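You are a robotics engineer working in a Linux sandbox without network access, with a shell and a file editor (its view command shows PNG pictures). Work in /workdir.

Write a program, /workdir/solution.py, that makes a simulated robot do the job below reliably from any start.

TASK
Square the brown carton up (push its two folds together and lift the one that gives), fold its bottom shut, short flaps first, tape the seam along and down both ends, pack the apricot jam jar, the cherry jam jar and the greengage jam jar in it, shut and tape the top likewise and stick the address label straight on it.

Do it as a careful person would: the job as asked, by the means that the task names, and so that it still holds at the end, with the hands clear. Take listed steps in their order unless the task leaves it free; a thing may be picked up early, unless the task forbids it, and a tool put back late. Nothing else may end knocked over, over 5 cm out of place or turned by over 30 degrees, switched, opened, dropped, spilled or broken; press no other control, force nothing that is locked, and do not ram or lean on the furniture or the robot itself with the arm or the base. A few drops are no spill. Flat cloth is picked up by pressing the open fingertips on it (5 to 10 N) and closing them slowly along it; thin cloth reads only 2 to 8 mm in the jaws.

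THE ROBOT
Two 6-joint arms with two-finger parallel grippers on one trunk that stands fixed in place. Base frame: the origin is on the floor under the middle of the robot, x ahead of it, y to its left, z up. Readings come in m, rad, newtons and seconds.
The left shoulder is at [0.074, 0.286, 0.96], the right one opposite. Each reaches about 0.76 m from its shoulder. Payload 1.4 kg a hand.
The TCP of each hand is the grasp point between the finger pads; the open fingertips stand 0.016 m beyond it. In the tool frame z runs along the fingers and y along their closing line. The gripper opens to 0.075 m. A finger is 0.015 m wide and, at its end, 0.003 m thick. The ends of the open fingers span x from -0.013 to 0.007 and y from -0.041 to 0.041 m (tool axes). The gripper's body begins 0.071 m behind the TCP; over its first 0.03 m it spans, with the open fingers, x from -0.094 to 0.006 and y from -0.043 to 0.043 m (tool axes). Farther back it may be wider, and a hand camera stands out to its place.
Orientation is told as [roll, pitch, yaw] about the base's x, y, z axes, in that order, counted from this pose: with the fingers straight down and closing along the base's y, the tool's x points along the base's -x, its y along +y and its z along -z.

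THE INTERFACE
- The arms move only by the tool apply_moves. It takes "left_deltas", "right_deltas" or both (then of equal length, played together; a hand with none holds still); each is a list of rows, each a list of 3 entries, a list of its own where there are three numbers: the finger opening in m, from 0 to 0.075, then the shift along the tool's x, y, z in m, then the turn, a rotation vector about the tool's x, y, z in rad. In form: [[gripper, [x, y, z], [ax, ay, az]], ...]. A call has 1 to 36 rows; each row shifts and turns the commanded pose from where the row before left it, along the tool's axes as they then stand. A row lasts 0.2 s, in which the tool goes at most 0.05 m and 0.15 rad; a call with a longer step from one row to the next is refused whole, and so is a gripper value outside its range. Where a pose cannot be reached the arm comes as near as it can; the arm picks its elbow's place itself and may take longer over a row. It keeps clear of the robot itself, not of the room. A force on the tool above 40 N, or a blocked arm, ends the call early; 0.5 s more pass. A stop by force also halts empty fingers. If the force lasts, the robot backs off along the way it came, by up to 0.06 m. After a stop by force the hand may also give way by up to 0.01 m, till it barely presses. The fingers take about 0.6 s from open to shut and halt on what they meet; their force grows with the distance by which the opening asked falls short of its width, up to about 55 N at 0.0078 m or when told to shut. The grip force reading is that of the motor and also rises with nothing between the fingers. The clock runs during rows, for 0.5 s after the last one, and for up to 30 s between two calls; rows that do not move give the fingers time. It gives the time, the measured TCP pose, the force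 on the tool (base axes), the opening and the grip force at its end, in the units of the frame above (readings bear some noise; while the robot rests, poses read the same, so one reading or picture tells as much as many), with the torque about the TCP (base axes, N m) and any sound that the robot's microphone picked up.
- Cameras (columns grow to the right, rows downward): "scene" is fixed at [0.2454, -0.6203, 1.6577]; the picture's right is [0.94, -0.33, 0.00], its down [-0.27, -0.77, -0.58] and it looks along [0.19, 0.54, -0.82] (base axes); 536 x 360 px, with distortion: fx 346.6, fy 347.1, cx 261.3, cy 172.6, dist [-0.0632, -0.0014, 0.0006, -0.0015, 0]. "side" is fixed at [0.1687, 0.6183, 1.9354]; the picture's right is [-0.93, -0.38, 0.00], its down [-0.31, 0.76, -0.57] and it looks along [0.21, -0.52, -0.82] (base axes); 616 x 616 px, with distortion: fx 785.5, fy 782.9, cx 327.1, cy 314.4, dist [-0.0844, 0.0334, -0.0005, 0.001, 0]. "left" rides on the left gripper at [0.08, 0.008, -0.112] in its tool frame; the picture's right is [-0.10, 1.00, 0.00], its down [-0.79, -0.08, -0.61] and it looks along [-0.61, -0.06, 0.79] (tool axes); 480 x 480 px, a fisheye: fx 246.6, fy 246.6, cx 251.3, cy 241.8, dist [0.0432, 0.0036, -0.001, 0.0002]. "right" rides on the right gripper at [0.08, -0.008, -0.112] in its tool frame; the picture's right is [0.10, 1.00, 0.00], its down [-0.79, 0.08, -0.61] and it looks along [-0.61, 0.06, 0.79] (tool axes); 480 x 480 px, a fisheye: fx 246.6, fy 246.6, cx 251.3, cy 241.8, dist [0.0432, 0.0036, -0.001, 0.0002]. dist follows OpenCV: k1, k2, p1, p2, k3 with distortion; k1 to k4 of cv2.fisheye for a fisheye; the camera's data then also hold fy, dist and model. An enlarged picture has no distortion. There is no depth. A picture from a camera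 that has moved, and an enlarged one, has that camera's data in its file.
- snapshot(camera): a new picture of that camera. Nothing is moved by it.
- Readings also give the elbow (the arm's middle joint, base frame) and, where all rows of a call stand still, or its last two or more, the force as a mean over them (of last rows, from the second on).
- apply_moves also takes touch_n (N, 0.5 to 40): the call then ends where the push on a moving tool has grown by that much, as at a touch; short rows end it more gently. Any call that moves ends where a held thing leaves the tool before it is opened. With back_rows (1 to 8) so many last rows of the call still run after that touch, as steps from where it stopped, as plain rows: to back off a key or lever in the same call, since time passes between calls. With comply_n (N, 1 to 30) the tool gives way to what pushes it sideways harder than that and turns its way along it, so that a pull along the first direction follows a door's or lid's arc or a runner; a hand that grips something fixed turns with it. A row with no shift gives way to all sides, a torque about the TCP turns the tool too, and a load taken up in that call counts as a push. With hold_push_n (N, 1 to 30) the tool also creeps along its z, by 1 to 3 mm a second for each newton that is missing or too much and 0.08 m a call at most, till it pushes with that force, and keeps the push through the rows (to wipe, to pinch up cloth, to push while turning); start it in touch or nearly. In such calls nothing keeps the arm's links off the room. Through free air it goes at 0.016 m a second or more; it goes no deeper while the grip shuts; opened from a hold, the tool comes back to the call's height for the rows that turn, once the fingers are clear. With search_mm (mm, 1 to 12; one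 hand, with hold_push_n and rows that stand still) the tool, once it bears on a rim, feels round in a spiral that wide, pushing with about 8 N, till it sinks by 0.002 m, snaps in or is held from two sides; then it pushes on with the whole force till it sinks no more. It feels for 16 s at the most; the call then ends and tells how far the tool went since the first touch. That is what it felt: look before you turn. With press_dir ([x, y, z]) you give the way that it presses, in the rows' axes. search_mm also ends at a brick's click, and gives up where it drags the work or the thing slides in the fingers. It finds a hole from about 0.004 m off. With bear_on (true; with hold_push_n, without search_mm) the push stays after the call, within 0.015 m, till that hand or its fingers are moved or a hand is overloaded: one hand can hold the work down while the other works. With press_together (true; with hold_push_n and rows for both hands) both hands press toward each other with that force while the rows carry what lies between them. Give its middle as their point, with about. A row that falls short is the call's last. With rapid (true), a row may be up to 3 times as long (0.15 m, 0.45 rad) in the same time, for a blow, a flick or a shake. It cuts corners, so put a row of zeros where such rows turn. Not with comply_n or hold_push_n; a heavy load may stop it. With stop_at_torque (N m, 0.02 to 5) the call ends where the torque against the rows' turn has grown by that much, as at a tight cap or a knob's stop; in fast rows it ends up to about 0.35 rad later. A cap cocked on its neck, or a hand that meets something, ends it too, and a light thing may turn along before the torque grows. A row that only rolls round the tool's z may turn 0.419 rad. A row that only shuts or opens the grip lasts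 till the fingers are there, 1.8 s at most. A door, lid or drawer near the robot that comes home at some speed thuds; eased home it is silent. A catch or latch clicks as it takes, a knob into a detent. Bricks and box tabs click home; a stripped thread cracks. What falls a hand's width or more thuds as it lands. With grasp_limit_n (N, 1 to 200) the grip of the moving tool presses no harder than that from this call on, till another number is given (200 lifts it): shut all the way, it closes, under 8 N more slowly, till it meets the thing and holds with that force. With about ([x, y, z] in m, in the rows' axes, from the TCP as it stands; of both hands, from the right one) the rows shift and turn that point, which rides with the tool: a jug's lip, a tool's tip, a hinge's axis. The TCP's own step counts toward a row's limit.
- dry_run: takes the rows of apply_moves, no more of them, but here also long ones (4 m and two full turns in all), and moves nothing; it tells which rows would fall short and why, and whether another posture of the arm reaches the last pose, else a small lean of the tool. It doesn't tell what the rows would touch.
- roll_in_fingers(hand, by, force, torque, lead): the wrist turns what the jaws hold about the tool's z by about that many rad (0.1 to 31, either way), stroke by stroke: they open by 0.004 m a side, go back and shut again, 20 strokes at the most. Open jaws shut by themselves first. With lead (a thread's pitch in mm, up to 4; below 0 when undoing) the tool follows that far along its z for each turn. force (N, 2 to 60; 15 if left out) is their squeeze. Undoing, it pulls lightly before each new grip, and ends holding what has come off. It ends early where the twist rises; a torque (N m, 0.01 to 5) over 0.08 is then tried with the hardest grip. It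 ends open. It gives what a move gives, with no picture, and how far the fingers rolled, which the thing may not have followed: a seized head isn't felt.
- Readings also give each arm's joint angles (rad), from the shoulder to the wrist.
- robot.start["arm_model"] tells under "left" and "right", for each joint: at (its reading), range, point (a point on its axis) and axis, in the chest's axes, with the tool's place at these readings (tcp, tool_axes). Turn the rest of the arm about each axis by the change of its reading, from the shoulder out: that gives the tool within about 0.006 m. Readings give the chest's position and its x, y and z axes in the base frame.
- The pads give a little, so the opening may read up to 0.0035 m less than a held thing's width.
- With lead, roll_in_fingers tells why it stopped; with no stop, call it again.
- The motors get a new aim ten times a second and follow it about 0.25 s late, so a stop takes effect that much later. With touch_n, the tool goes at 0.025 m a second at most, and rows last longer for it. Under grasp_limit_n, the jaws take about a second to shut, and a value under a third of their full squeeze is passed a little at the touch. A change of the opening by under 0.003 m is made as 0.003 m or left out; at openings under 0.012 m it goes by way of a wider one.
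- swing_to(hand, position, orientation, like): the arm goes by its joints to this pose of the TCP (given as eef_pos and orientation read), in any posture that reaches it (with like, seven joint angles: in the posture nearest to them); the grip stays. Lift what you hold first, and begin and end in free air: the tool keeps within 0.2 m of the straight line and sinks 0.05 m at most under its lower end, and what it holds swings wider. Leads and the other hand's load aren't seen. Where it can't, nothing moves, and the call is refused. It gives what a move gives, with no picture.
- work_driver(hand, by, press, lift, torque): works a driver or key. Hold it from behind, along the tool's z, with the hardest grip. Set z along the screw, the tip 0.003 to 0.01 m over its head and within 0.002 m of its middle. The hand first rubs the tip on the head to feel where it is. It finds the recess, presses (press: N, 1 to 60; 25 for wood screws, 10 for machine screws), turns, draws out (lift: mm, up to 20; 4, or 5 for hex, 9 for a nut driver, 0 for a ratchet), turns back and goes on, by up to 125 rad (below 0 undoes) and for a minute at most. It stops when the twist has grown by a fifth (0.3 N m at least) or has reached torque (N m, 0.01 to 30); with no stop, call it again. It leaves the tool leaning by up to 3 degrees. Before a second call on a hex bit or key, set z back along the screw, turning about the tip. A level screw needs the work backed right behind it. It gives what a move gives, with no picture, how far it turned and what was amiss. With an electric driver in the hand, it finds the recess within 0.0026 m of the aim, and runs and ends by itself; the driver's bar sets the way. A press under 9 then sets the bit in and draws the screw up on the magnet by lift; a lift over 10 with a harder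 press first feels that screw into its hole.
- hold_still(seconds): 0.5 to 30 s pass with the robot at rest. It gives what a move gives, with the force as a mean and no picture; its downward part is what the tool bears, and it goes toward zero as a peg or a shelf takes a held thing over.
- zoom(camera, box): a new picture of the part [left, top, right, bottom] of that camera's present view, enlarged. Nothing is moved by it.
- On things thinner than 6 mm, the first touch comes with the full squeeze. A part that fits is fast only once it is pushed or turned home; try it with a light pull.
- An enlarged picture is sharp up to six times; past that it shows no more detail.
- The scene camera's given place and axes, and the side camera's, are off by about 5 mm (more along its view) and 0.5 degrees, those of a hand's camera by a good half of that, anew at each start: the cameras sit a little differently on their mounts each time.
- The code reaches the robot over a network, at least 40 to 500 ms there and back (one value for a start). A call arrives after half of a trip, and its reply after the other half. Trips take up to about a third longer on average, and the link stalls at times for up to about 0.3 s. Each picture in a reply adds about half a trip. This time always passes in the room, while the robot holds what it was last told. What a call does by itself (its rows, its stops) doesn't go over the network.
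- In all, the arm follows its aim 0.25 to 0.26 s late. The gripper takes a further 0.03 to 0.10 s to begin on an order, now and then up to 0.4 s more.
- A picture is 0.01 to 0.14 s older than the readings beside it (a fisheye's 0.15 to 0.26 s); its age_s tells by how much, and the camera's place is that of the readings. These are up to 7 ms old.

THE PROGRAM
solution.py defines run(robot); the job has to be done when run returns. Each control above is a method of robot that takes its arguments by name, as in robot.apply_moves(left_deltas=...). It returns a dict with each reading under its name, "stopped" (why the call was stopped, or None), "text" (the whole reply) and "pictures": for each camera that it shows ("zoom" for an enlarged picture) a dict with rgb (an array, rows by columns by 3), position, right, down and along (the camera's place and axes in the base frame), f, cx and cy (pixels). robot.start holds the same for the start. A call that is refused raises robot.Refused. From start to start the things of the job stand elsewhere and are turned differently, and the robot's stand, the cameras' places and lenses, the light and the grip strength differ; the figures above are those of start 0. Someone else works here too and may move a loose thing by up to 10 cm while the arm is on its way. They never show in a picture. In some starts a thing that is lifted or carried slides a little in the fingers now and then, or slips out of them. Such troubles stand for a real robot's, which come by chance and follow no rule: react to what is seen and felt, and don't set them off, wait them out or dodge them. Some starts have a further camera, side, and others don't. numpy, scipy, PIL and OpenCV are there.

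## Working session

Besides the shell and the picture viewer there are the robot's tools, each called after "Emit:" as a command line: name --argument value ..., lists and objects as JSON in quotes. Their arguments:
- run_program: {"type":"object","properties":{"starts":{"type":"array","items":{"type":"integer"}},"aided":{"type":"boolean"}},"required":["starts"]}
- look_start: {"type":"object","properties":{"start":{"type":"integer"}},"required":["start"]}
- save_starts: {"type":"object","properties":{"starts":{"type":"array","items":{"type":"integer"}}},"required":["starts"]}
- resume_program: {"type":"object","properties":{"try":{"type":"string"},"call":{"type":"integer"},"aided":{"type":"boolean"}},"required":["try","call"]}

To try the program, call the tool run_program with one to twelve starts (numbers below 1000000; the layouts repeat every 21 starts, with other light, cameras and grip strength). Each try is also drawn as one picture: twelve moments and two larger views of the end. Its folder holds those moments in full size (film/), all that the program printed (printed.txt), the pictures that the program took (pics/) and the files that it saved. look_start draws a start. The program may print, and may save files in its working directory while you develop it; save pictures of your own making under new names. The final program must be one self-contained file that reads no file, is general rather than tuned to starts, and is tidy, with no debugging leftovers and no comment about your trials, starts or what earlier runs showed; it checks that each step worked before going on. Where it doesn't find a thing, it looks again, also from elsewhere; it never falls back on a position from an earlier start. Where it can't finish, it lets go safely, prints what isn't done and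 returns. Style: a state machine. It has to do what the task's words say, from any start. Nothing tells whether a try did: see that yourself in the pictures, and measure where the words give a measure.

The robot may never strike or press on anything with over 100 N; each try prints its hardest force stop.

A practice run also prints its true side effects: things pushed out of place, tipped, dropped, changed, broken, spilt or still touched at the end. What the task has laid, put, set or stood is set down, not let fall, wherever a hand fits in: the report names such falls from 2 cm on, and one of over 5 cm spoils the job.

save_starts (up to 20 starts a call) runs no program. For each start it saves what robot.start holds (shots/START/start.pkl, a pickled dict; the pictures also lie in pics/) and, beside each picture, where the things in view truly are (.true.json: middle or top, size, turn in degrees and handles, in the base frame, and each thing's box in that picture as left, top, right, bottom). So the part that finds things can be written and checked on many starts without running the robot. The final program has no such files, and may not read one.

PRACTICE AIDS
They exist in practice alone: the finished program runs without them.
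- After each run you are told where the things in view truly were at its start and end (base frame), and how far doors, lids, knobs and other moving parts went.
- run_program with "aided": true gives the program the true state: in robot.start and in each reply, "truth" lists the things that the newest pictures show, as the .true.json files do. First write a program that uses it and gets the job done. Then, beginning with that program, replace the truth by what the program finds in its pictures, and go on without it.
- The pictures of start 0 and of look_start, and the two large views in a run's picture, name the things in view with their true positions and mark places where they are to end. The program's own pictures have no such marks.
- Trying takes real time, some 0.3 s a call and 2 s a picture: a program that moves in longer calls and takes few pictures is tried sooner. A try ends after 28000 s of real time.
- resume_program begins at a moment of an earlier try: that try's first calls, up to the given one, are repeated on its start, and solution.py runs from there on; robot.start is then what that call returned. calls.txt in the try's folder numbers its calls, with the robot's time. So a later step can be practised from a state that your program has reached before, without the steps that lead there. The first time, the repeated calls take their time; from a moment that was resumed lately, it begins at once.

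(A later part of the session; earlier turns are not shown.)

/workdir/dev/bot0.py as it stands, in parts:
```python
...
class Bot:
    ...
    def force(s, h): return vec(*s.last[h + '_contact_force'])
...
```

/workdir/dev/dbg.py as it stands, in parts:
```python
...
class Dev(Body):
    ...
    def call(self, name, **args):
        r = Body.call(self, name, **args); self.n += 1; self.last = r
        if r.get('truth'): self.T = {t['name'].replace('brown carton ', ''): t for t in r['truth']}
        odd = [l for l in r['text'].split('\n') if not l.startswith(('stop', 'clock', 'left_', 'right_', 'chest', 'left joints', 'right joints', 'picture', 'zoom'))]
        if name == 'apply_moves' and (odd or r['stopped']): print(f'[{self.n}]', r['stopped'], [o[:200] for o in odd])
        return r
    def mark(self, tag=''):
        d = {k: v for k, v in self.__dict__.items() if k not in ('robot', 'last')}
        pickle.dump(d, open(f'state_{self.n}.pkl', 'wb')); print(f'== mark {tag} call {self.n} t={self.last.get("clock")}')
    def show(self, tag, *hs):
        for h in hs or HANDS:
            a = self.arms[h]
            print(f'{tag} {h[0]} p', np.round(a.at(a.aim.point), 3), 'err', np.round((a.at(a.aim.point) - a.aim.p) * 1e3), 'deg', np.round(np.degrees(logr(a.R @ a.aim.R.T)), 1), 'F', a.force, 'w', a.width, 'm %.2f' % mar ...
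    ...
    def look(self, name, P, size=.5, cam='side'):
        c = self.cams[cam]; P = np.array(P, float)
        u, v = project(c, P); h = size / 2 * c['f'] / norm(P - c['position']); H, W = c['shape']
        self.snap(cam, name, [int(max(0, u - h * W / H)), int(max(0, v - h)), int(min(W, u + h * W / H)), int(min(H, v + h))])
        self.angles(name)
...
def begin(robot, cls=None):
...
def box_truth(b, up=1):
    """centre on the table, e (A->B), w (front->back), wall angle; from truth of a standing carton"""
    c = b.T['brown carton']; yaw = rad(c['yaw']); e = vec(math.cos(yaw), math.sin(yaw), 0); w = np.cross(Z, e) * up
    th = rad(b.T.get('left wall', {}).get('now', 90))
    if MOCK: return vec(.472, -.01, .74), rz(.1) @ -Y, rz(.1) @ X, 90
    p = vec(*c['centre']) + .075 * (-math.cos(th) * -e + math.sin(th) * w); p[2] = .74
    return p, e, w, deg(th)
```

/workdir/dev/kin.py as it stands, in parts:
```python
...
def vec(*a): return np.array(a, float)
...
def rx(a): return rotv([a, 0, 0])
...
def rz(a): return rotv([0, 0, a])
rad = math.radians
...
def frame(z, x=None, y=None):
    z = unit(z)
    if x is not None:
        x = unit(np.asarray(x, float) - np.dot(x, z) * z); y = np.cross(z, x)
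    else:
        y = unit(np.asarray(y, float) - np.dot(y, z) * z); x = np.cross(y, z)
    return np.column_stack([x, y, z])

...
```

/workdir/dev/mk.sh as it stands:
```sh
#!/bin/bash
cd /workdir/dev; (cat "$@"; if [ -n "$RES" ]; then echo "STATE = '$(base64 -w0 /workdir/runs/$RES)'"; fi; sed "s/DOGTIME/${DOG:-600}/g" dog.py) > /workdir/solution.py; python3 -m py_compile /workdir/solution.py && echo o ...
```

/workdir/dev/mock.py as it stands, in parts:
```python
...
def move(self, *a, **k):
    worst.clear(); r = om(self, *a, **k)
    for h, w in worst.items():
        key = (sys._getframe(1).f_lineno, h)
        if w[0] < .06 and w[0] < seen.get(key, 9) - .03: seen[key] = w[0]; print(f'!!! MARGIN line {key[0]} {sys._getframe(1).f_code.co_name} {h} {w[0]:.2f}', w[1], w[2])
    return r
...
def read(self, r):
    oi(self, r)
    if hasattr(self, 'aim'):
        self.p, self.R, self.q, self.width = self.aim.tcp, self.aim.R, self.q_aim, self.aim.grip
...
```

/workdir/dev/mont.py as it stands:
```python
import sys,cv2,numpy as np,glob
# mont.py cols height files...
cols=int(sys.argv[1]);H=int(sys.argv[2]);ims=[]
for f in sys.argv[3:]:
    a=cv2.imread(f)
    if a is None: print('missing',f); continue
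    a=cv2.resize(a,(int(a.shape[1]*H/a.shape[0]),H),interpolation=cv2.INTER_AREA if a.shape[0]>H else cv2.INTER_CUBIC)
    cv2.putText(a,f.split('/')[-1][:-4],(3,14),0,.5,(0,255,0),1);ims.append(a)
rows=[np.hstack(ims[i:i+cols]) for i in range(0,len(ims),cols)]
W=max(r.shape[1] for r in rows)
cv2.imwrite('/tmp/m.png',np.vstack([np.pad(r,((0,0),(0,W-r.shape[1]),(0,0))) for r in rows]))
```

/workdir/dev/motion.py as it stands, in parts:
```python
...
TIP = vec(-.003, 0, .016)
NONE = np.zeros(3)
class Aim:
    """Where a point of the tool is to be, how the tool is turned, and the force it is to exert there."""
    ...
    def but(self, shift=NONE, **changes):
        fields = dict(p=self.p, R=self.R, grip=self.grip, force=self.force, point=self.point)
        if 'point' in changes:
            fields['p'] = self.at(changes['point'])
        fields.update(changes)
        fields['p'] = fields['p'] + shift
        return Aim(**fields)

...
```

View /tmp/m.png

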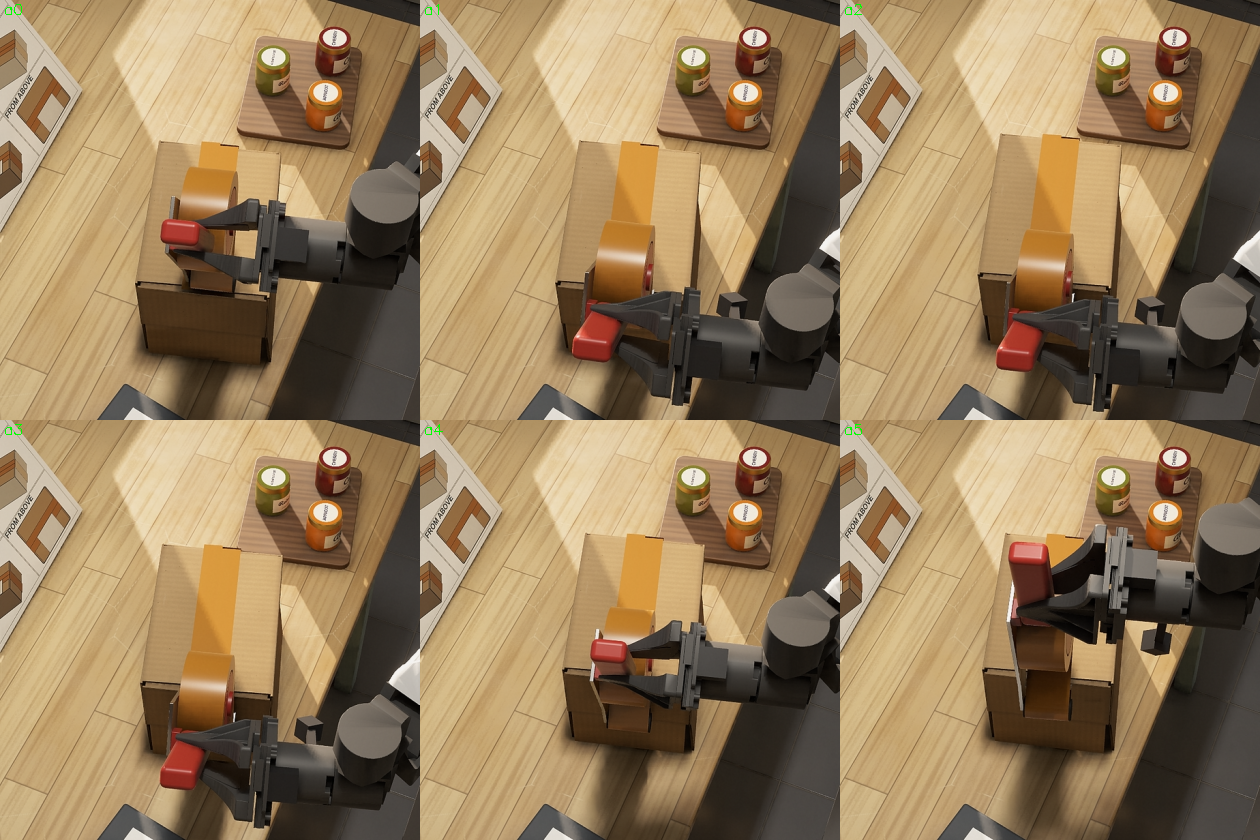

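```bash
cd /workdir/dev
cat > e1.py <<'E'
ROLL = vec(.1965, .0333, -.004)
def run(robot):
    b = begin(robot)
    c, e, w, th = box_truth(b); print(c, e, th)
    az = math.atan2(e[0], -e[1]); m = -e
    def G(p, lean, f=NONE): return Aim(p + w*.008, rz(az) @ rx(-rad(lean)) @ np.column_stack([-Z, Y, X]), 0, f, ROLL)
    top = c + Z*.174
    angles = lambda t='': print('   ', b.T['brown carton']['centre'], b.T['brown carton']['yaw'], b.T['back bottom flap']['now'], b.T['front bottom flap']['now'])
    def go(tag, p, lean, f, **k):
        b.move(right=G(p, lean, f), speed=.1, **k); b.show(tag, 'right'); angles()
    edge = top + m*.105
    go('cut', edge - Z*.055 + m*.012, 40, NONE)
    go('cut', edge - Z*.055 + m*.012, 36, NONE)
    go('cut', edge - Z*.055 + m*.012, 32, NONE)
    go('cut', edge - Z*.055 + m*.012, 28, NONE)
    go('cut', edge - Z*.055 + m*.012, 24, NONE)
    go('off', edge + Z*.05 + m*.03, 10, NONE)
    go('off', edge + Z*.05 - m*.25, 0, NONE); b.look('a0', edge, .3); b.mark()
    print(json.dumps(b.T['brown carton']), list(b.T))
E
RES=053_start0/state_169.pkl DOG=250 ./mk.sh kin.py motion.py dbg.py e1.py; timeout 60 python3 mock.py | grep -v '^    \['
```

```text
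ok
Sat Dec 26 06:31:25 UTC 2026
[ 0.472 -0.01   0.74 ] [ 0.0998 -0.995   0.    ] 90
== mark  call 177 t=12.1
{"name": "brown carton", "centre": [0.526, 0.044, 0.742], "size": [0.21, 0.096, 0.004], "yaw": -85.0, "tilt": 0, "foot_top_z": [0.74, 0.744]} ['brown carton', 'apricot jam jar', 'inside', 'cherry jam jar', 'greengage jam jar', 'address label', 'left bottom flap', 'front bottom flap', 'label feeder', 'jam board', 'back bottom flap', 'left wall', 'right bottom flap', 'back wall', 'left top flap', 'front top flap', 'red tape gun']
wall 0 s
sim time 12.100000000000001
```

Emit:
resume_program --try "053_start0" --call 169 --aided true

```text
start 0: the program ran to its end; ended at 328 s after 8 calls; force stops 0; side effects: parcel gun is still touched; picture: runs/054_start0/film.png
truly, at the start (base frame, m): brown carton middle [0.526, 0.044, 0.742], turned -85.0 degrees; apricot jam jar middle [0.411, -0.336, 0.782], turned -78.0 degrees; brown carton inside top [0.484, 0.04, 0.819], turned -85.0 degrees; cherry jam jar middle [0.433, -0.443, 0.782], turned -78.0 degrees; greengage jam jar middle [0.505, -0.372, 0.782], turned -78.0 degrees; address label middle [0.41, 0.26, 0.815], turned -100.0 degrees; brown carton left bottom flap middle [0.441, 0.066, 0.749], turned to 0.0 degrees (shut 90.0, open 0.0); brown carton front bottom flap middle [0.44, 0.036, 0.742], turned to 0.0 degrees (shut 90.0, open 0.0); label feeder middle [0.436, 0.255, 0.777], turned -100.0 degrees; jam board middle [0.461, -0.381, 0.746], turned -78.0 degrees; brown carton back bottom flap middle [0.454, -0.113, 0.751], turned to 0.0 degrees (shut 90.0, open 0.0); brown carton left wall middle [0.523, 0.074, 0.749], turned to 2.0 degrees (shut 90.0, open 0.0);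 brown carton right bottom flap middle [0.46, -0.143, 0.744], turned to -0.0 degrees (shut 90.0, open 0.0); brown carton back wall middle [0.54, -0.106, 0.751], turned to 178.0 degrees (shut 90.0, open 0.0); brown carton left top flap middle [0.605, 0.081, 0.749], turned to 0.0 degrees (shut 90.0, open 0.0); brown carton front top flap middle [0.612, 0.052, 0.742], turned to 0.0 degrees (shut 90.0, open 0.0)
truly, at the end (base frame, m): brown carton middle [0.388, -0.071, 0.864], turned -73.0 degrees; apricot jam jar middle [0.411, -0.336, 0.782], turned -78.0 degrees; brown carton inside top [0.462, -0.049, 0.906], turned -73.0 degrees; cherry jam jar middle [0.433, -0.443, 0.782], turned -78.0 degrees; greengage jam jar middle [0.505, -0.372, 0.782], turned -78.0 degrees; address label middle [0.41, 0.26, 0.815], turned -100.0 degrees; red tape gun middle [0.515, -0.223, 1.114], turned 179.0 degrees; brown carton right bottom flap middle [0.484, -0.116, 0.908], turned to 90.0 degrees (shut 90.0, open 0.0); brown carton back bottom flap middle [0.5, -0.042, 0.912], turned to 90.3 degrees (shut 90.0, open 0.0); brown carton front bottom flap middle [0.425, -0.06, 0.912], turned to 90.2 degrees (shut 90.0, open 0.0); brown carton right wall middle [0.494, -0.153, 0.864], turned to 88.1 degrees (shut 90.0, open 0.0); brown carton left bottom flap middle [0.442, 0.014, 0.908], turned to 90.5 degrees (shut 90.0, open 0.0); brown carton back wall middle [0.537, -0.031, 0.864], turned to 91.9 degrees (shut 90.0, open 0.0); brown carton right top flap middle [0.494, -0.153, 0.781], turned to -0.4 degrees (shut 90.0, open 0.0); brown carton left wall middle [0.432, 0.051, 0.864], turned to 88.1 degrees (shut 90.0, open 0.0); brown carton back top flap middle [0.536, -0.031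, 0.778], turned to 1.1 degrees (shut 90.0, open 0.0)
truly, parts that move: brown carton left bottom flap turns from 90 (shut) to 0 (open) degrees: 0 at the start, 0 to 90.7 on the way, 90.5 at the end; brown carton front bottom flap turns from 90 (shut) to 0 (open) degrees: 0 at the start, 0 to 90.3 on the way, 90.2 at the end; brown carton back bottom flap turns from 90 (shut) to 0 (open) degrees: 0 at the start, 0 to 90.3 on the way, 90.3 at the end; brown carton left wall turns from 90 (shut) to 0 (open) degrees: 2 at the start, 2 to 88.1 on the way, 88.1 at the end; brown carton right bottom flap turns from 90 (shut) to 0 (open) degrees: -0 at the start, -0 to 90.3 on the way, 90 at the end; brown carton back wall turns from 90 (shut) to 0 (open) degrees: 178 at the start, 91.9 to 178 on the way, 91.9 at the end; brown carton left top flap turns from 90 (shut) to 0 (open) degrees: 0 at the start, -0.6 to 0 on the way, -0.5 at the end; brown carton front top flap turns from 90 (shut) to 0 (open) degrees: 0 at the start, -5.5 to 0 on the way, -5.1 at the end
[ 0.4584 -0.0415  0.74  ] [ 0.2924 -0.9563  0.    ] 88.1
cut r p [0.433 0.072 0.857] err [ 1. -0. -2.] deg [-0.2 -0.1 -0.5] F [ 1.   2.9 -4.5] w 0.0217 m 0.64
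    [0.386, -0.061, 0.864] -73.0 90.3 90.3
[171] None ['heard: snap']
cut r p [0.432 0.072 0.857] err [ 1. -1. -2.] deg [-0.3 -0.  -0.5] F [-0.6  2.9 -4.8] w 0.0217 m 0.66
    [0.386, -0.062, 0.864] -73.0 90.3 90.3
cut r p [0.433 0.072 0.857] err [ 1. -1. -2.] deg [-0.5 -0.  -0. ] F [ 0.   2.  -3.6] w 0.0217 m 0.68
    [0.387, -0.065, 0.864] -73.0 90.3 90.3
cut r p [0.434 0.075 0.858] err [ 2.  2. -1.] deg [ 0.  -0.1  0. ] F [ 0.5  3.7 -3.9] w 0.0217 m 0.70
    [0.387, -0.066, 0.864] -73.0 90.3 90.2
cut r p [0.434 0.073 0.86 ] err [2. 0. 1.] deg [-0.  -0.2 -0.3] F [ 2.   2.7 -3.6] w 0.0217 m 0.73
    [0.388, -0.071, 0.864] -73.0 90.3 90.2
off r p [0.43  0.093 0.964] err [ 4.  4. -0.] deg [ 0.3 -0.3 -0.5] F [-0.5  0.7 -4.9] w 0.0217 m 0.80
    [0.388, -0.071, 0.864] -73.0 90.3 90.2
off r p [ 0.512 -0.179  0.966] err [ 4. -2.  2.] deg [-0.3 -0.5 -0.8] F [-1.8  0.7 -4.4] w 0.0217 m 1.02
    [0.388, -0.071, 0.864] -73.0 90.3 90.2
a0 A bbf=90.3 btf=1.1 bw=91.9 fbf=90.2 lbf=90.5 lw=88.1 rbf=90.0 rtf=-0.4 rw=88.1 [0.388, -0.071, 0.864] -73.0 90
== mark  call 177 t=None
{"name": "brown carton", "centre": [0.388, -0.071, 0.864], "size": [0.21, 0.096, 0.004], "yaw": -73.0, "tilt": 90, "foot_top_z": [0.816, 0.912]} ['brown carton', 'apricot jam jar', 'inside', 'cherry jam jar', 'greengage jam jar', 'address label', 'red tape gun', 'right bottom flap', 'back bottom flap', 'front bottom flap', 'right wall', 'left bottom flap', 'back wall', 'right top flap', 'left wall', 'back top flap']
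wall 32 s
```

View /workdir/runs/054_start0/a0.png

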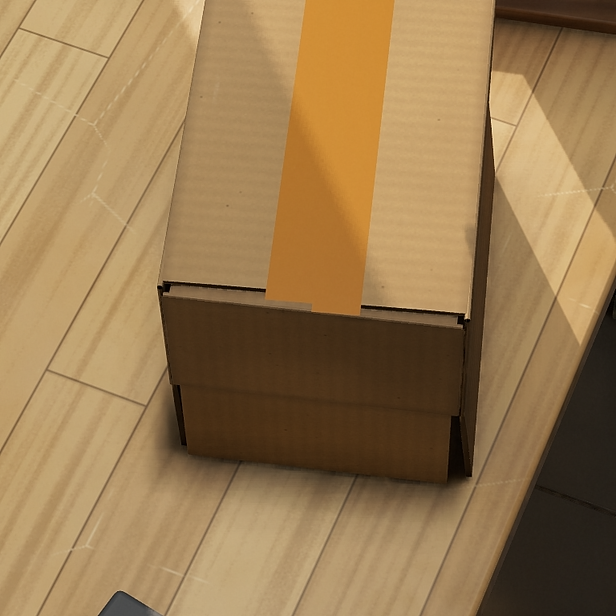

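```bash
cd /workdir/dev
cat > e1.py <<'E'
def run(robot):
    b = begin(robot)
    hold = b.left.aim
    angles = lambda t='': print(t, b.T['back bottom flap']['now'], b.T['front bottom flap']['now'], b.T['left bottom flap']['now'], b.last.get('clock'))
    b.move(right=b.right.aim.but(vec(0, -.08, .05)))
    for wait in 0, 30, 60:
        for _ in range(wait // 30): b.call('hold_still', seconds=30)
        b.move(left=hold.but(Z*.06, force=NONE), speed=.08); b.look('a%d' % wait, hold.p, .4, 'scene'); angles('free')
        b.call('hold_still', seconds=5); angles('free 5 s')
        b.move(left=hold.but(force=NONE), speed=.08); b.move(left=hold, speed=.08); angles('held')
E
RES=049_start0/state_145.pkl DOG=400 ./mk.sh kin.py motion.py dbg.py e1.py; timeout 60 python3 mock.py | tail -2
```

```text
ok
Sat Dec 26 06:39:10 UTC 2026
wall 0 s
sim time 16.799999999999997
```

Emit:
resume_program --try "049_start0" --call 145 --aided true

```text
start 0: the program ran to its end; ended at 406 s after 19 calls; force stops 0; side effects: parcel back bottom is still touched; parcel front bottom is still touched; parcel gun is still touched; picture: runs/055_start0/film.png
truly, at the start (base frame, m): brown carton middle [0.526, 0.044, 0.742], turned -85.0 degrees; apricot jam jar middle [0.411, -0.336, 0.782], turned -78.0 degrees; brown carton inside top [0.484, 0.04, 0.819], turned -85.0 degrees; cherry jam jar middle [0.433, -0.443, 0.782], turned -78.0 degrees; greengage jam jar middle [0.505, -0.372, 0.782], turned -78.0 degrees; address label middle [0.41, 0.26, 0.815], turned -100.0 degrees; brown carton left bottom flap middle [0.441, 0.066, 0.749], turned to 0.0 degrees (shut 90.0, open 0.0); brown carton front bottom flap middle [0.44, 0.036, 0.742], turned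 to 0.0 degrees (shut 90.0, open 0.0); label feeder middle [0.436, 0.255, 0.777], turned -100.0 degrees; jam board middle [0.461, -0.381, 0.746], turned -78.0 degrees; brown carton back bottom flap middle [0.454, -0.113, 0.751], turned to 0.0 degrees (shut 90.0, open 0.0); brown carton left wall middle [0.523, 0.074, 0.749], turned to 2.0 degrees (shut 90.0, open 0.0); brown carton right bottom flap middle [0.46, -0.143, 0.744], turned to -0.0 degrees (shut 90.0, open 0.0); brown carton back wall middle [0.54, -0.106, 0.751], turned to 178.0 degrees (shut 90.0, open 0.0); brown carton left top flap middle [0.605, 0.081, 0.749], turned to 0.0 degrees (shut 90.0, open 0.0); brown carton front top flap middle [0.612, 0.052, 0.742], turned to 0.0 degrees (shut 90.0, open 0.0)
truly, at the end (base frame, m): brown carton middle [0.38, -0.034, 0.864], turned -73.0 degrees; apricot jam jar middle [0.411, -0.336, 0.782], turned -78.0 degrees; brown carton inside top [0.453, -0.012, 0.906], turned -73.0 degrees; cherry jam jar middle [0.433, -0.443, 0.782], turned -78.0 degrees; greengage jam jar middle [0.505, -0.372, 0.782], turned -78.0 degrees; address label middle [0.41, 0.26, 0.815], turned -100.0 degrees; brown carton left bottom flap middle [0.433, 0.051, 0.908], turned to 90.6 degrees (shut 90.0, open 0.0); brown carton left wall middle [0.423, 0.088, 0.864], turned to 88.1 degrees (shut 90.0, open 0.0); red tape gun middle [0.505, -0.298, 1.059], turned 104.0 degrees; brown carton front bottom flap middle [0.416, -0.023, 0.912], turned to 90.3 degrees (shut 90.0, open 0.0); brown carton back bottom flap middle [0.492, -0.005, 0.912], turned to 90.3 degrees (shut 90.0, open 0.0); brown carton back wall middle [0.528, 0.006, 0.864], turned to 91.9 degrees (shut 90.0, open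 0.0); brown carton left top flap middle [0.423, 0.088, 0.781], turned to -0.5 degrees (shut 90.0, open 0.0); brown carton right bottom flap middle [0.475, -0.08, 0.908], turned to 90.2 degrees (shut 90.0, open 0.0); brown carton front top flap middle [0.377, -0.035, 0.778], turned to -4.9 degrees (shut 90.0, open 0.0); brown carton back top flap middle [0.528, 0.005, 0.778], turned to 0.9 degrees (shut 90.0, open 0.0)
truly, parts that move: brown carton left bottom flap turns from 90 (shut) to 0 (open) degrees: 0 at the start, 0 to 90.7 on the way, 90.6 at the end; brown carton front bottom flap turns from 90 (shut) to 0 (open) degrees: 0 at the start, 0 to 90.3 on the way, 90.3 at the end; brown carton back bottom flap turns from 90 (shut) to 0 (open) degrees: 0 at the start, 0 to 90.3 on the way, 90.3 at the end; brown carton left wall turns from 90 (shut) to 0 (open) degrees: 2 at the start, 2 to 88.1 on the way, 88.1 at the end; brown carton right bottom flap turns from 90 (shut) to 0 (open) degrees: -0 at the start, -0 to 90.3 on the way, 90.2 at the end; brown carton back wall turns from 90 (shut) to 0 (open) degrees: 178 at the start, 91.9 to 178 on the way, 91.9 at the end; brown carton left top flap turns from 90 (shut) to 0 (open) degrees: 0 at the start, -0.6 to 0 on the way, -0.5 at the end; brown carton front top flap turns from 90 (shut) to 0 (open) degrees: 0 at the start, -6 to 0 on the way, -4.9 at the end
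a0 A bbf=53.2 bw=91.9 fbf=53.2 ftf=-5.3 lbf=90.7 ltf=-0.6 lw=88.1 rbf=88.5 rw=88.1 [0.379, -0.034, 0.864] -73.0 90
free 53.2 53.2 90.7 None
free 5 s 53.2 53.2 90.7 288.8
held 90.3 90.3 90.7 292.1
a30 A bbf=53.2 bw=91.9 fbf=53.2 ftf=-5.2 lbf=90.7 ltf=-0.5 lw=88.1 rbf=88.6 rw=88.1 [0.379, -0.034, 0.864] -73.0 90
free 53.2 53.2 90.7 None
free 5 s 53.2 53.2 90.7 330.5
held 90.3 90.3 90.7 333.9
a60 A bbf=53.2 bw=91.9 fbf=53.2 ftf=-5.1 lbf=90.6 ltf=-0.5 lw=88.1 rbf=88.5 rw=88.1 [0.38, -0.034, 0.864] -73.0 90
free 53.2 53.2 90.6 None
free 5 s 53.2 53.2 90.6 402.9
held 90.3 90.3 90.6 406.2
wall 265 s
```

```bash
cd /workdir/runs
for r in 042 043 044 045; do echo "## $r"; grep -E " A |mark" ${r}_start0/printed.txt | cut -c1-150 | awk 'NR%2==0' | head -12; done; cat ../dev/e_long.py; nproc; free -g | head -2
```

```text
## 042
 A bbf=0.0 bw=99.7 fbf=-1.2 ftf=1.1 lbf=3.7 ltf=-0.6 lw=80.3 rbf=4.0 rtf=-0.5 rw=80.3 [0.395, -0.009, 0.864] -80.0 90
 A bbf=0.0 bw=99.7 fbf=-1.1 ftf=1.1 lbf=6.1 ltf=-0.6 lw=80.3 rbf=6.2 rtf=-0.5 rw=80.3 [0.395, -0.009, 0.864] -80.0 90
 A bbf=0.0 bw=100.0 fbf=-1.1 ftf=1.1 lbf=10.4 ltf=-0.6 lw=80.0 rbf=10.8 rtf=-0.5 rw=80.0 [0.395, -0.01, 0.864] -80.0 90
 A bbf=-1.0 bw=100.0 fbf=-1.1 ftf=0.6 lbf=16.8 ltf=-0.6 lw=80.0 rbf=20.1 rtf=-0.5 rw=80.0 [0.396, -0.009, 0.864] -80.0 90
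 A bbf=-3.8 bw=100.0 fbf=-3.2 ftf=0.3 lbf=30.9 ltf=-0.6 lw=80.0 rbf=33.6 rtf=-0.5 rw=80.0 [0.396, -0.009, 0.864] -80.0 90
 A bbf=-1.5 bw=92.7 fbf=-1.5 ftf=0.3 lbf=82.7 ltf=-0.6 lw=87.3 rbf=82.5 rtf=-0.5 rw=87.3 [0.398, -0.02, 0.864] -82.0 90
a3 A bbf=-1.5 bw=92.6 fbf=-1.5 ftf=0.8 lbf=109.6 ltf=-0.6 lw=87.4 rbf=101.9 rtf=-0.5 rw=87.4 [0.398, -0.02, 0.864] -82.0 90
a4 A bbf=-1.5 bw=92.8 fbf=-1.5 ftf=0.9 lbf=57.3 ltf=-0.6 lw=87.2 rbf=44.3 rtf=-0.5 rw=87.2 [0.397, -0.026, 0.864] -81.0 90
## 043
 A bbf=-1.5 bw=92.5 fbf=-1.5 ftf=0.6 lbf=99.6 ltf=-0.6 lw=87.5 rbf=97.0 rtf=-0.5 rw=87.5 [0.398, -0.026, 0.864] -81.0 90
free A bbf=-1.4 bw=92.6 fbf=-1.5 ftf=0.5 lbf=71.8 ltf=-0.6 lw=87.4 rbf=65.5 rtf=-0.5 rw=87.4 [0.398, -0.026, 0.864] -81.0 90
free A bbf=-1.4 bw=92.6 fbf=-1.5 ftf=0.5 lbf=85.1 ltf=-0.6 lw=87.4 rbf=76.2 rtf=-0.5 rw=87.4 [0.398, -0.025, 0.864] -81.0 90
free A bbf=-1.4 bw=92.6 fbf=-1.4 ftf=-0.0 lbf=97.7 ltf=-0.6 lw=87.4 rbf=98.4 rtf=-0.5 rw=87.4 [0.397, -0.018, 0.864] -84.0 90
== mark  call 89 t=None
## 044
a6 A bbf=2.7 btf=1.0 bw=92.6 fbf=2.7 ftf=0.0 lbf=95.8 ltf=-0.6 lw=87.4 rbf=96.5 rw=87.4 [0.392, -0.021, 0.864] -83.0 90
 A bbf=12.7 btf=0.6 bw=92.6 fbf=20.3 ftf=0.4 lbf=94.7 ltf=-0.6 lw=87.4 rbf=89.9 rw=87.4 [0.39, -0.024, 0.864] -79.0 90
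a45 A bbf=13.8 btf=-0.2 bw=92.5 fbf=44.7 ftf=1.2 lbf=91.0 lw=87.5 rbf=87.7 rtf=-0.5 rw=87.5 [0.384, -0.032, 0.864] -75.0 90
 A bbf=4.2 btf=-6.4 bw=91.1 fbf=69.2 ftf=10.2 lbf=90.9 lw=88.9 rbf=92.7 rtf=-0.5 rw=88.9 [0.357, -0.042, 0.863] -74.0 90
== mark  call 103 t=None
== mark  call 105 t=None
## 045
a0 A bbf=3.6 btf=2.0 bw=92.5 fbf=39.4 ftf=-10.8 lbf=90.8 ltf=-0.6 lw=87.5 rbf=86.2 rw=87.5 [0.368, -0.031, 0.863] -76.0 90
 A bbf=30.1 bw=91.3 fbf=39.2 ftf=-15.0 lbf=90.7 ltf=-0.6 lw=88.7 rbf=86.6 rtf=-0.5 rw=88.7 [0.373, -0.03, 0.862] -76.0 89
 A bbf=90.3 btf=2.7 bw=91.1 fbf=32.6 ftf=-15.2 lbf=90.7 ltf=-0.6 lw=88.9 rbf=90.6 rw=88.9 [0.373, -0.03, 0.862] -76.0 89
== mark  call 117 t=None
== mark  call 119 t=None
def run(robot):
    b = begin(robot)
    c, e, w, th = box_truth(b); print(c, e, th)
    g = .035
    def F(phi, f, gap=.003, rho=.058):
        out = {}
        for h, o, side in ('left', w, -e), ('right', -w, e):
            a = rad(phi); u, m = -o*math.sin(a) + Z*math.cos(a), o*math.cos(a) + Z*math.sin(a)
            k = min(phi, 90)/90
            R = frame(-Z - 1.25*side - o*((-.2 + .2*k) if h == 'left' else .1), x=side - Z); s = np.sign(R[:, 1] @ o)
            out[h] = Aim(c + o*.075 + Z*.172 + side*(.012 + .02*k) + u*rho + m*(gap + .003), R, g, -m*f, vec(.003, s*g/2, .014))
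        return out
    b.move(**{h: a.but(Z*.02) for h, a in dict(left=b.left.aim, right=b.right.aim).items()})
    b.move(**{h: [a.but(Z*.04, by_joints=True), a] for h, a in F(0, 0, .015).items()}); b.settle('left', 'right')
    for phi, f in (6, 2), (16, 5), (30, 6), (45, 7), (70, 7), (90, 9):
        b.move(**F(phi, f), speed=.06); b.show(f'{phi}'); b.angles()
        if phi in (6, 45): b.look(f'a{phi}', c + Z*.14, .5)
    b.call('hold_still', seconds=10); b.look('a3', c + Z*.14, .5); b.mark()
    b.move(**F(35, 0, .015), speed=.06); b.look('a4', c + Z*.14, .5); b.mark()
2
               total        used        free      shared  buff/cache   available
Mem:               3           0           3           0           0           3
```

```bash
cd /workdir/dev; cat > e1.py <<'E'
def run(robot):
    b = begin(robot)
    c, e, w, th = box_truth(b); print(c, e, th)
    def S(phi, f, gap=.003, rho=.058, g=.04):
        out = {}
        for h, o in ('left', -e), ('right', e):
            a = rad(phi); u, m = -o*math.sin(a) + Z*math.cos(a), o*math.cos(a) + Z*math.sin(a)
            R = frame(-Z - (.15 + .4*min(phi, 90)/90)*o + .45*w, x=-w); s = np.sign(R[:, 1] @ o)
            out[h] = Aim(c + o*.105 + Z*.168 + u*rho + m*(gap + .003), R, g, -m*f, vec(-.003, s*g/2, .016))
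        return out
    b.move(**S(102, 3), speed=.06); b.call('hold_still', seconds=8); b.angles()
    b.move(**{h: a.but(Z*.09, force=NONE) for h, a in dict(left=b.left.aim, right=b.right.aim).items()}); b.angles('free')
    c, e, w, th = box_truth(b)
    def F(h, phi, f, gap=.003, rho=.058, g=.035, y=0):
        o, side = (w, -e) if h == 'left' else (-w, e)
        a = rad(phi); u, m = -o*math.sin(a) + Z*math.cos(a), o*math.cos(a) + Z*math.sin(a)
        R = frame(-Z - 1.0*side - o*(0 if h == 'left' else .1), x=side - Z); s = np.sign(R[:, 1] @ o)
        return Aim(c + o*.075 + Z*.172 + side*y + u*rho + m*(gap + .003), R, g, -m*f, vec(.003, s*g/2, .014))
    back = lambda f, gap=.003: Aim(c - w*(.078 + gap) + Z*.16, frame(-Z + .7*w - .3*e, x=-w), 0, w*f, TIP)
    b.move(left=[F('left', 0, 0, .015).but(Z*.04, by_joints=True), F('left', 0, 0, .015)], right=[back(0, .03).but(Z*.1, by_joints=True), back(0, .03)])
    b.look('a0', c + Z*.14, .5); b.mark()
    for phi, f in (4, 2), (12, 5), (20, 7), (30, 8), (45, 8), (60, 8), (90, 9):
        l = F('left', phi, f)
        b.move(left=l, right=back(-l.force @ w), speed=.06); b.show(f'{phi}', 'left'); b.angles()
        if phi in (20, 45, 90): b.look(f'a{phi}', c + Z*.14, .4, 'scene')
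E
RES=042_start0/state_76.pkl DOG=400 ./mk.sh kin.py motion.py dbg.py e1.py; timeout 60 python3 mock.py | tail -5
```

```text
ok
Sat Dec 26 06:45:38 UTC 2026
!!! MARGIN line 334 run left -0.20 [ 0.41  1.05  0.24  1.4   0.91 -0.9 ] [0.546 0.005 1.016]
== mark  call 81 t=8.5
!!! MARGIN line 338 run left -0.04 [ 0.42  1.1   0.24  1.35  0.91 -0.9 ] [0.542 0.005 0.982]
wall 1 s
sim time 16.799999999999997
```

Emit:
resume_program --try "042_start0" --call 76 --aided true

```text
start 0: the program ran to its end; ended at 156 s after 15 calls; force stops 0; side effects: parcel left bottom is still touched; picture: runs/056_start0/film.png
truly, at the start (base frame, m): brown carton middle [0.526, 0.044, 0.742], turned -85.0 degrees; apricot jam jar middle [0.411, -0.336, 0.782], turned -78.0 degrees; brown carton inside top [0.484, 0.04, 0.819], turned -85.0 degrees; cherry jam jar middle [0.433, -0.443, 0.782], turned -78.0 degrees; greengage jam jar middle [0.505, -0.372, 0.782], turned -78.0 degrees; address label middle [0.41, 0.26, 0.815], turned -100.0 degrees; brown carton left bottom flap middle [0.441, 0.066, 0.749], turned to 0.0 degrees (shut 90.0, open 0.0); brown carton front bottom flap middle [0.44, 0.036, 0.742], turned to 0.0 degrees (shut 90.0, open 0.0); label feeder middle [0.436, 0.255, 0.777], turned -100.0 degrees; jam board middle [0.461, -0.381, 0.746], turned -78.0 degrees; brown carton back bottom flap middle [0.454, -0.113, 0.751], turned to 0.0 degrees (shut 90.0, open 0.0); brown carton left wall middle [0.523, 0.074, 0.749], turned to 2.0 degrees (shut 90.0, open 0.0); brown carton right bottom flap middle [0.46, -0.143, 0.744], turned to -0.0 degrees (shut 90.0, open 0.0); brown carton back wall middle [0.54, -0.106, 0.751], turned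 to 178.0 degrees (shut 90.0, open 0.0); brown carton left top flap middle [0.605, 0.081, 0.749], turned to 0.0 degrees (shut 90.0, open 0.0); brown carton front top flap middle [0.612, 0.052, 0.742], turned to 0.0 degrees (shut 90.0, open 0.0)
truly, at the end (base frame, m): brown carton middle [0.411, 0.01, 0.864], turned -71.0 degrees; apricot jam jar middle [0.411, -0.336, 0.782], turned -78.0 degrees; brown carton inside top [0.483, 0.035, 0.906], turned -71.0 degrees; cherry jam jar middle [0.433, -0.443, 0.782], turned -78.0 degrees; greengage jam jar middle [0.505, -0.372, 0.782], turned -78.0 degrees; address label middle [0.41, 0.26, 0.815], turned -100.0 degrees; brown carton front bottom flap middle [0.41, 0.009, 0.95], turned to -1.5 degrees (shut 90.0, open 0.0); brown carton right bottom flap middle [0.51, -0.04, 0.93], turned to 55.8 degrees (shut 90.0, open 0.0); brown carton left bottom flap middle [0.46, 0.097, 0.917], turned to 76.9 degrees (shut 90.0, open 0.0); brown carton right wall middle [0.519, -0.07, 0.864], turned to 87.2 degrees (shut 90.0, open 0.0); brown carton front top flap middle [0.411, 0.01, 0.778], turned to 0.6 degrees (shut 90.0, open 0.0); brown carton back wall middle [0.558, 0.053, 0.864], turned to 92.8 degrees (shut 90.0, open 0.0); brown carton left wall middle [0.45, 0.132, 0.864], turned to 87.2 degrees (shut 90.0, open 0.0); brown carton back bottom flap middle [0.559, 0.053, 0.95], turned to -1.4 degrees (shut 90.0, open 0.0); brown carton right top flap middle [0.519, -0.07, 0.782], turned to -0.5 degrees (shut 90.0, open 0.0); brown carton back top flap middle [0.557, 0.052, 0.778], turned to 1.2 degrees (shut 90.0, open 0.0)
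truly, parts that move: brown carton left bottom flap turns from 90 (shut) to 0 (open) degrees: 0 at the start, 0 to 109.6 on the way, 76.9 at the end; brown carton front bottom flap turns from 90 (shut) to 0 (open) degrees: 0 at the start, -3.2 to 0 on the way, -1.5 at the end; brown carton back bottom flap turns from 90 (shut) to 0 (open) degrees: 0 at the start, -5 to 0.6 on the way, -1.4 at the end; brown carton left wall turns from 90 (shut) to 0 (open) degrees: 2 at the start, 2 to 135 on the way, 87.2 at the end; brown carton right bottom flap turns from 90 (shut) to 0 (open) degrees: -0 at the start, -7.9 to 101.9 on the way, 55.8 at the end; brown carton back wall turns from 90 (shut) to 0 (open) degrees: 178 at the start, 45 to 178 on the way, 92.8 at the end; brown carton left top flap turns from 90 (shut) to 0 (open) degrees: 0 at the start, -0.7 to 0.4 on the way, -0.6 at the end; brown carton front top flap turns from 90 (shut) to 0 (open) degrees: 0 at the start, -0.2 to 2.1 on the way, 0.6 at the end
[ 0.4716 -0.0179  0.74  ] [ 0.1564 -0.9877  0.    ] 87.2
 A bbf=-1.4 btf=2.4 bw=92.6 fbf=-1.4 ftf=-0.1 lbf=107.1 ltf=-0.6 lw=87.4 rbf=97.8 [0.4, -0.026, 0.864] -81.0 90
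free A bbf=-1.4 btf=1.4 bw=92.6 fbf=-1.4 ftf=0.9 lbf=62.6 ltf=-0.6 lw=87.4 rbf=56.0 [0.399, -0.026, 0.864] -81.0 90
a0 A bbf=-1.6 btf=1.4 bw=93.5 fbf=-1.4 ftf=0.8 lbf=62.5 ltf=-0.6 lw=86.5 rbf=55.9 rw=86.5 [0.414, -0.015, 0.876] -84.0 95
== mark  call 81 t=None
4 l p [ 0.536 -0.009  0.965] err [-13.  -4.  -5.] deg [ 0.8  2.7 -0.3] F [ 3.  -1.4  0.6] w 0.0351 m 0.07
 A bbf=-1.4 btf=1.4 bw=93.4 fbf=-1.1 ftf=0.8 lbf=62.5 lw=86.6 rbf=55.9 rtf=-0.5 rw=86.6 [0.417, 0.002, 0.864] -90.0 90
12 l p [ 0.512 -0.012  0.947] err [-29.  -5. -23.] deg [ 2.5  7.3 -0.6] F [ 2.6 -2.1  0.8] w 0.0351 m 0.12
 A bbf=-1.4 btf=1.4 bw=93.4 fbf=-1.1 ftf=0.8 lbf=62.5 lw=86.6 rbf=55.9 rtf=-0.5 rw=86.6 [0.42, 0.0, 0.864] -89.0 90
20 l p [ 0.491 -0.012  0.935] err [-43.  -4. -34.] deg [ 3.4 11.5 -0.9] F [ 4.  -1.5  1.2] w 0.0351 m 0.18
 A bbf=-1.4 btf=1.4 bw=93.3 fbf=-1.0 ftf=0.8 lbf=62.5 ltf=-0.6 lw=86.7 rbf=55.8 rw=86.7 [0.424, -0.003, 0.864] -88.0 90
a20 A bbf=-1.4 btf=1.4 bw=93.3 fbf=-1.0 ftf=0.8 lbf=62.5 ltf=-0.6 lw=86.7 rbf=55.8 rw=86.7 [0.424, -0.003, 0.865] -88.0 90
30 l p [ 0.472 -0.009  0.927] err [-53.   1. -38.] deg [ 4.2 13.6 -0.7] F [ 2.8 -0.9  1.3] w 0.0351 m 0.25
 A bbf=-1.4 bw=93.4 fbf=-1.1 ftf=0.8 lbf=62.5 ltf=-0.6 lw=86.6 rbf=55.8 rtf=-0.5 rw=86.6 [0.423, -0.004, 0.864] -84.0 90
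45 l p [ 0.468 -0.007  0.918] err [-43.   4. -39.] deg [ 3.6 13.   0.4] F [3.5 0.  0.5] w 0.0348 m 0.36
 A bbf=-1.4 bw=93.4 fbf=-1.2 ftf=0.8 lbf=62.5 ltf=-0.6 lw=86.6 rbf=55.8 rtf=-0.5 rw=86.6 [0.419, -0.005, 0.864] -82.0 90
a45 A bbf=-1.4 bw=93.4 fbf=-1.2 ftf=0.8 lbf=62.5 ltf=-0.6 lw=86.6 rbf=55.8 rtf=-0.5 rw=86.6 [0.419, -0.005, 0.864] -82.0 90
60 l p [ 0.456 -0.002  0.894] err [-45.  11. -52.] deg [ 5.9 13.8  0.5] F [ 3.3 -0.6 -0.5] w 0.0351 m 0.46
 A bbf=-1.4 bw=93.7 fbf=-2.0 ftf=0.6 lbf=62.9 ltf=-0.6 lw=86.3 rbf=55.8 rtf=-0.5 rw=86.3 [0.414, -0.004, 0.864] -72.0 90
90 l p [0.463 0.006 0.866] err [-27.  20. -52.] deg [7.1 9.6 2.1] F [ 2.4 -1.7  0.5] w 0.0351 m 0.63
 A bbf=-1.4 btf=1.2 bw=92.8 fbf=-1.5 ftf=0.6 lbf=77.6 lw=87.2 rbf=55.8 rtf=-0.5 rw=87.2 [0.411, 0.01, 0.864] -71.0 90
a90 A bbf=-1.4 btf=1.2 bw=92.8 fbf=-1.5 ftf=0.6 lbf=77.0 lw=87.2 rbf=55.8 rtf=-0.5 rw=87.2 [0.411, 0.01, 0.864] -71.0 90
wall 58 s
```

```bash
cd /workdir/runs/056_start0; head -4 printed.txt; python3 ../../dev/mont.py 4 380 a0.png a20.png a45.png a90.png
```

```text
[ 0.4716 -0.0179  0.74  ] [ 0.1564 -0.9877  0.    ] 87.2
 A bbf=-1.4 btf=2.4 bw=92.6 fbf=-1.4 ftf=-0.1 lbf=107.1 ltf=-0.6 lw=87.4 rbf=97.8 [0.4, -0.026, 0.864] -81.0 90
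free A bbf=-1.4 btf=1.4 bw=92.6 fbf=-1.4 ftf=0.9 lbf=62.6 ltf=-0.6 lw=87.4 rbf=56.0 [0.399, -0.026, 0.864] -81.0 90
a0 A bbf=-1.6 btf=1.4 bw=93.5 fbf=-1.4 ftf=0.8 lbf=62.5 ltf=-0.6 lw=86.5 rbf=55.9 rw=86.5 [0.414, -0.015, 0.876] -84.0 95
```

View /tmp/m.png

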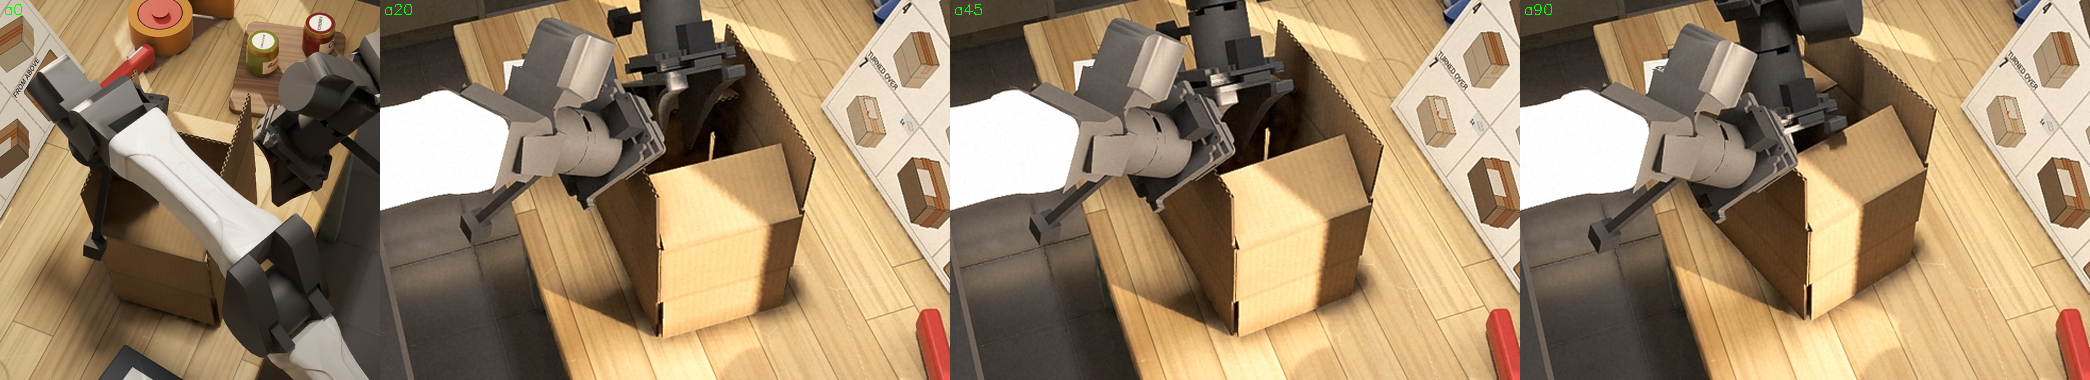

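```bash
cd /workdir/dev; python3 - <<'E'
s=open('e1.py').read()
i=s.index("    def F(h")
s=s[:i]+'''    def F(phi, f, gap=.003, rho=.058, g=.035, y=0):
        o, side = -w, -e
        a = rad(phi); u, m = -o*math.sin(a) + Z*math.cos(a), o*math.cos(a) + Z*math.sin(a)
        R = frame(-Z - .6*side - o*.3, x=side - Z); s = np.sign(R[:, 1] @ o)
        return Aim(c + o*.075 + Z*.172 + side*y + u*rho + m*(gap + .003), R, g, -m*f, vec(.003, s*g/2, .014))
    def back(f, gap=.003):
        R = frame(-Z - 1.0*e + .05*w, x=e - Z); s = np.sign(R[:, 1] @ w)
        return Aim(c + w*(.078 + gap) + Z*.19 + e*.01, R, .04, -w*f, vec(.003, s*.02, .014))
    b.move(left=[F(0, 0, .015).but(Z*.04, by_joints=True), F(0, 0, .015)], right=[back(0, .012).but(Z*.07 + e*.07 - w*.01, by_joints=True), back(0, .012)])
    b.look('a0', c + Z*.14, .5); b.mark()
    for phi, f in (4, 2), (12, 5), (20, 7), (30, 8), (45, 8), (60, 8), (75, 9):
        l = F(phi, f)
        b.move(left=l, right=back(l.force @ w), speed=.06); b.show(f'{phi}', 'left'); b.angles()
        if phi in (20, 45, 75): b.look(f'a{phi}', c + Z*.14, .4, 'scene')
'''
open('e1.py','w').write(s)
E
RES=042_start0/state_76.pkl DOG=400 ./mk.sh kin.py motion.py dbg.py e1.py; timeout 60 python3 mock.py | tail -5
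```

```text
ok
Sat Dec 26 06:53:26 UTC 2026
!!! MARGIN line 336 run right -0.14 [ 0.27  1.06  0.24  1.63  0.81 -1.3 ] [ 0.54 -0.08  1.  ]
== mark  call 81 t=8.5
!!! MARGIN line 340 run right -0.01 [ 0.38  1.17  0.24  1.42  0.84 -1.16] [ 0.54  -0.021  0.942]
wall 1 s
sim time 16.4
```

```bash
cd /workdir/dev; sed -i 's/frame(-Z - 1.0\*e + .05\*w, x=e - Z)/frame(-Z - 1.5*e + .45*w, x=e - Z)/; s/Z\*.07 + e\*.07 - w\*.01/Z*.06 + e*.07 - w*.005/' e1.py
RES=042_start0/state_76.pkl DOG=400 ./mk.sh kin.py motion.py dbg.py e1.py; timeout 60 python3 mock.py | tail -5
```

```text
ok
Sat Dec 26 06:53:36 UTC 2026
[ 0.472 -0.01   0.74 ] [ 0.0998 -0.995   0.    ] 90
== mark  call 81 t=8.3
wall 1 s
sim time 16.2
```

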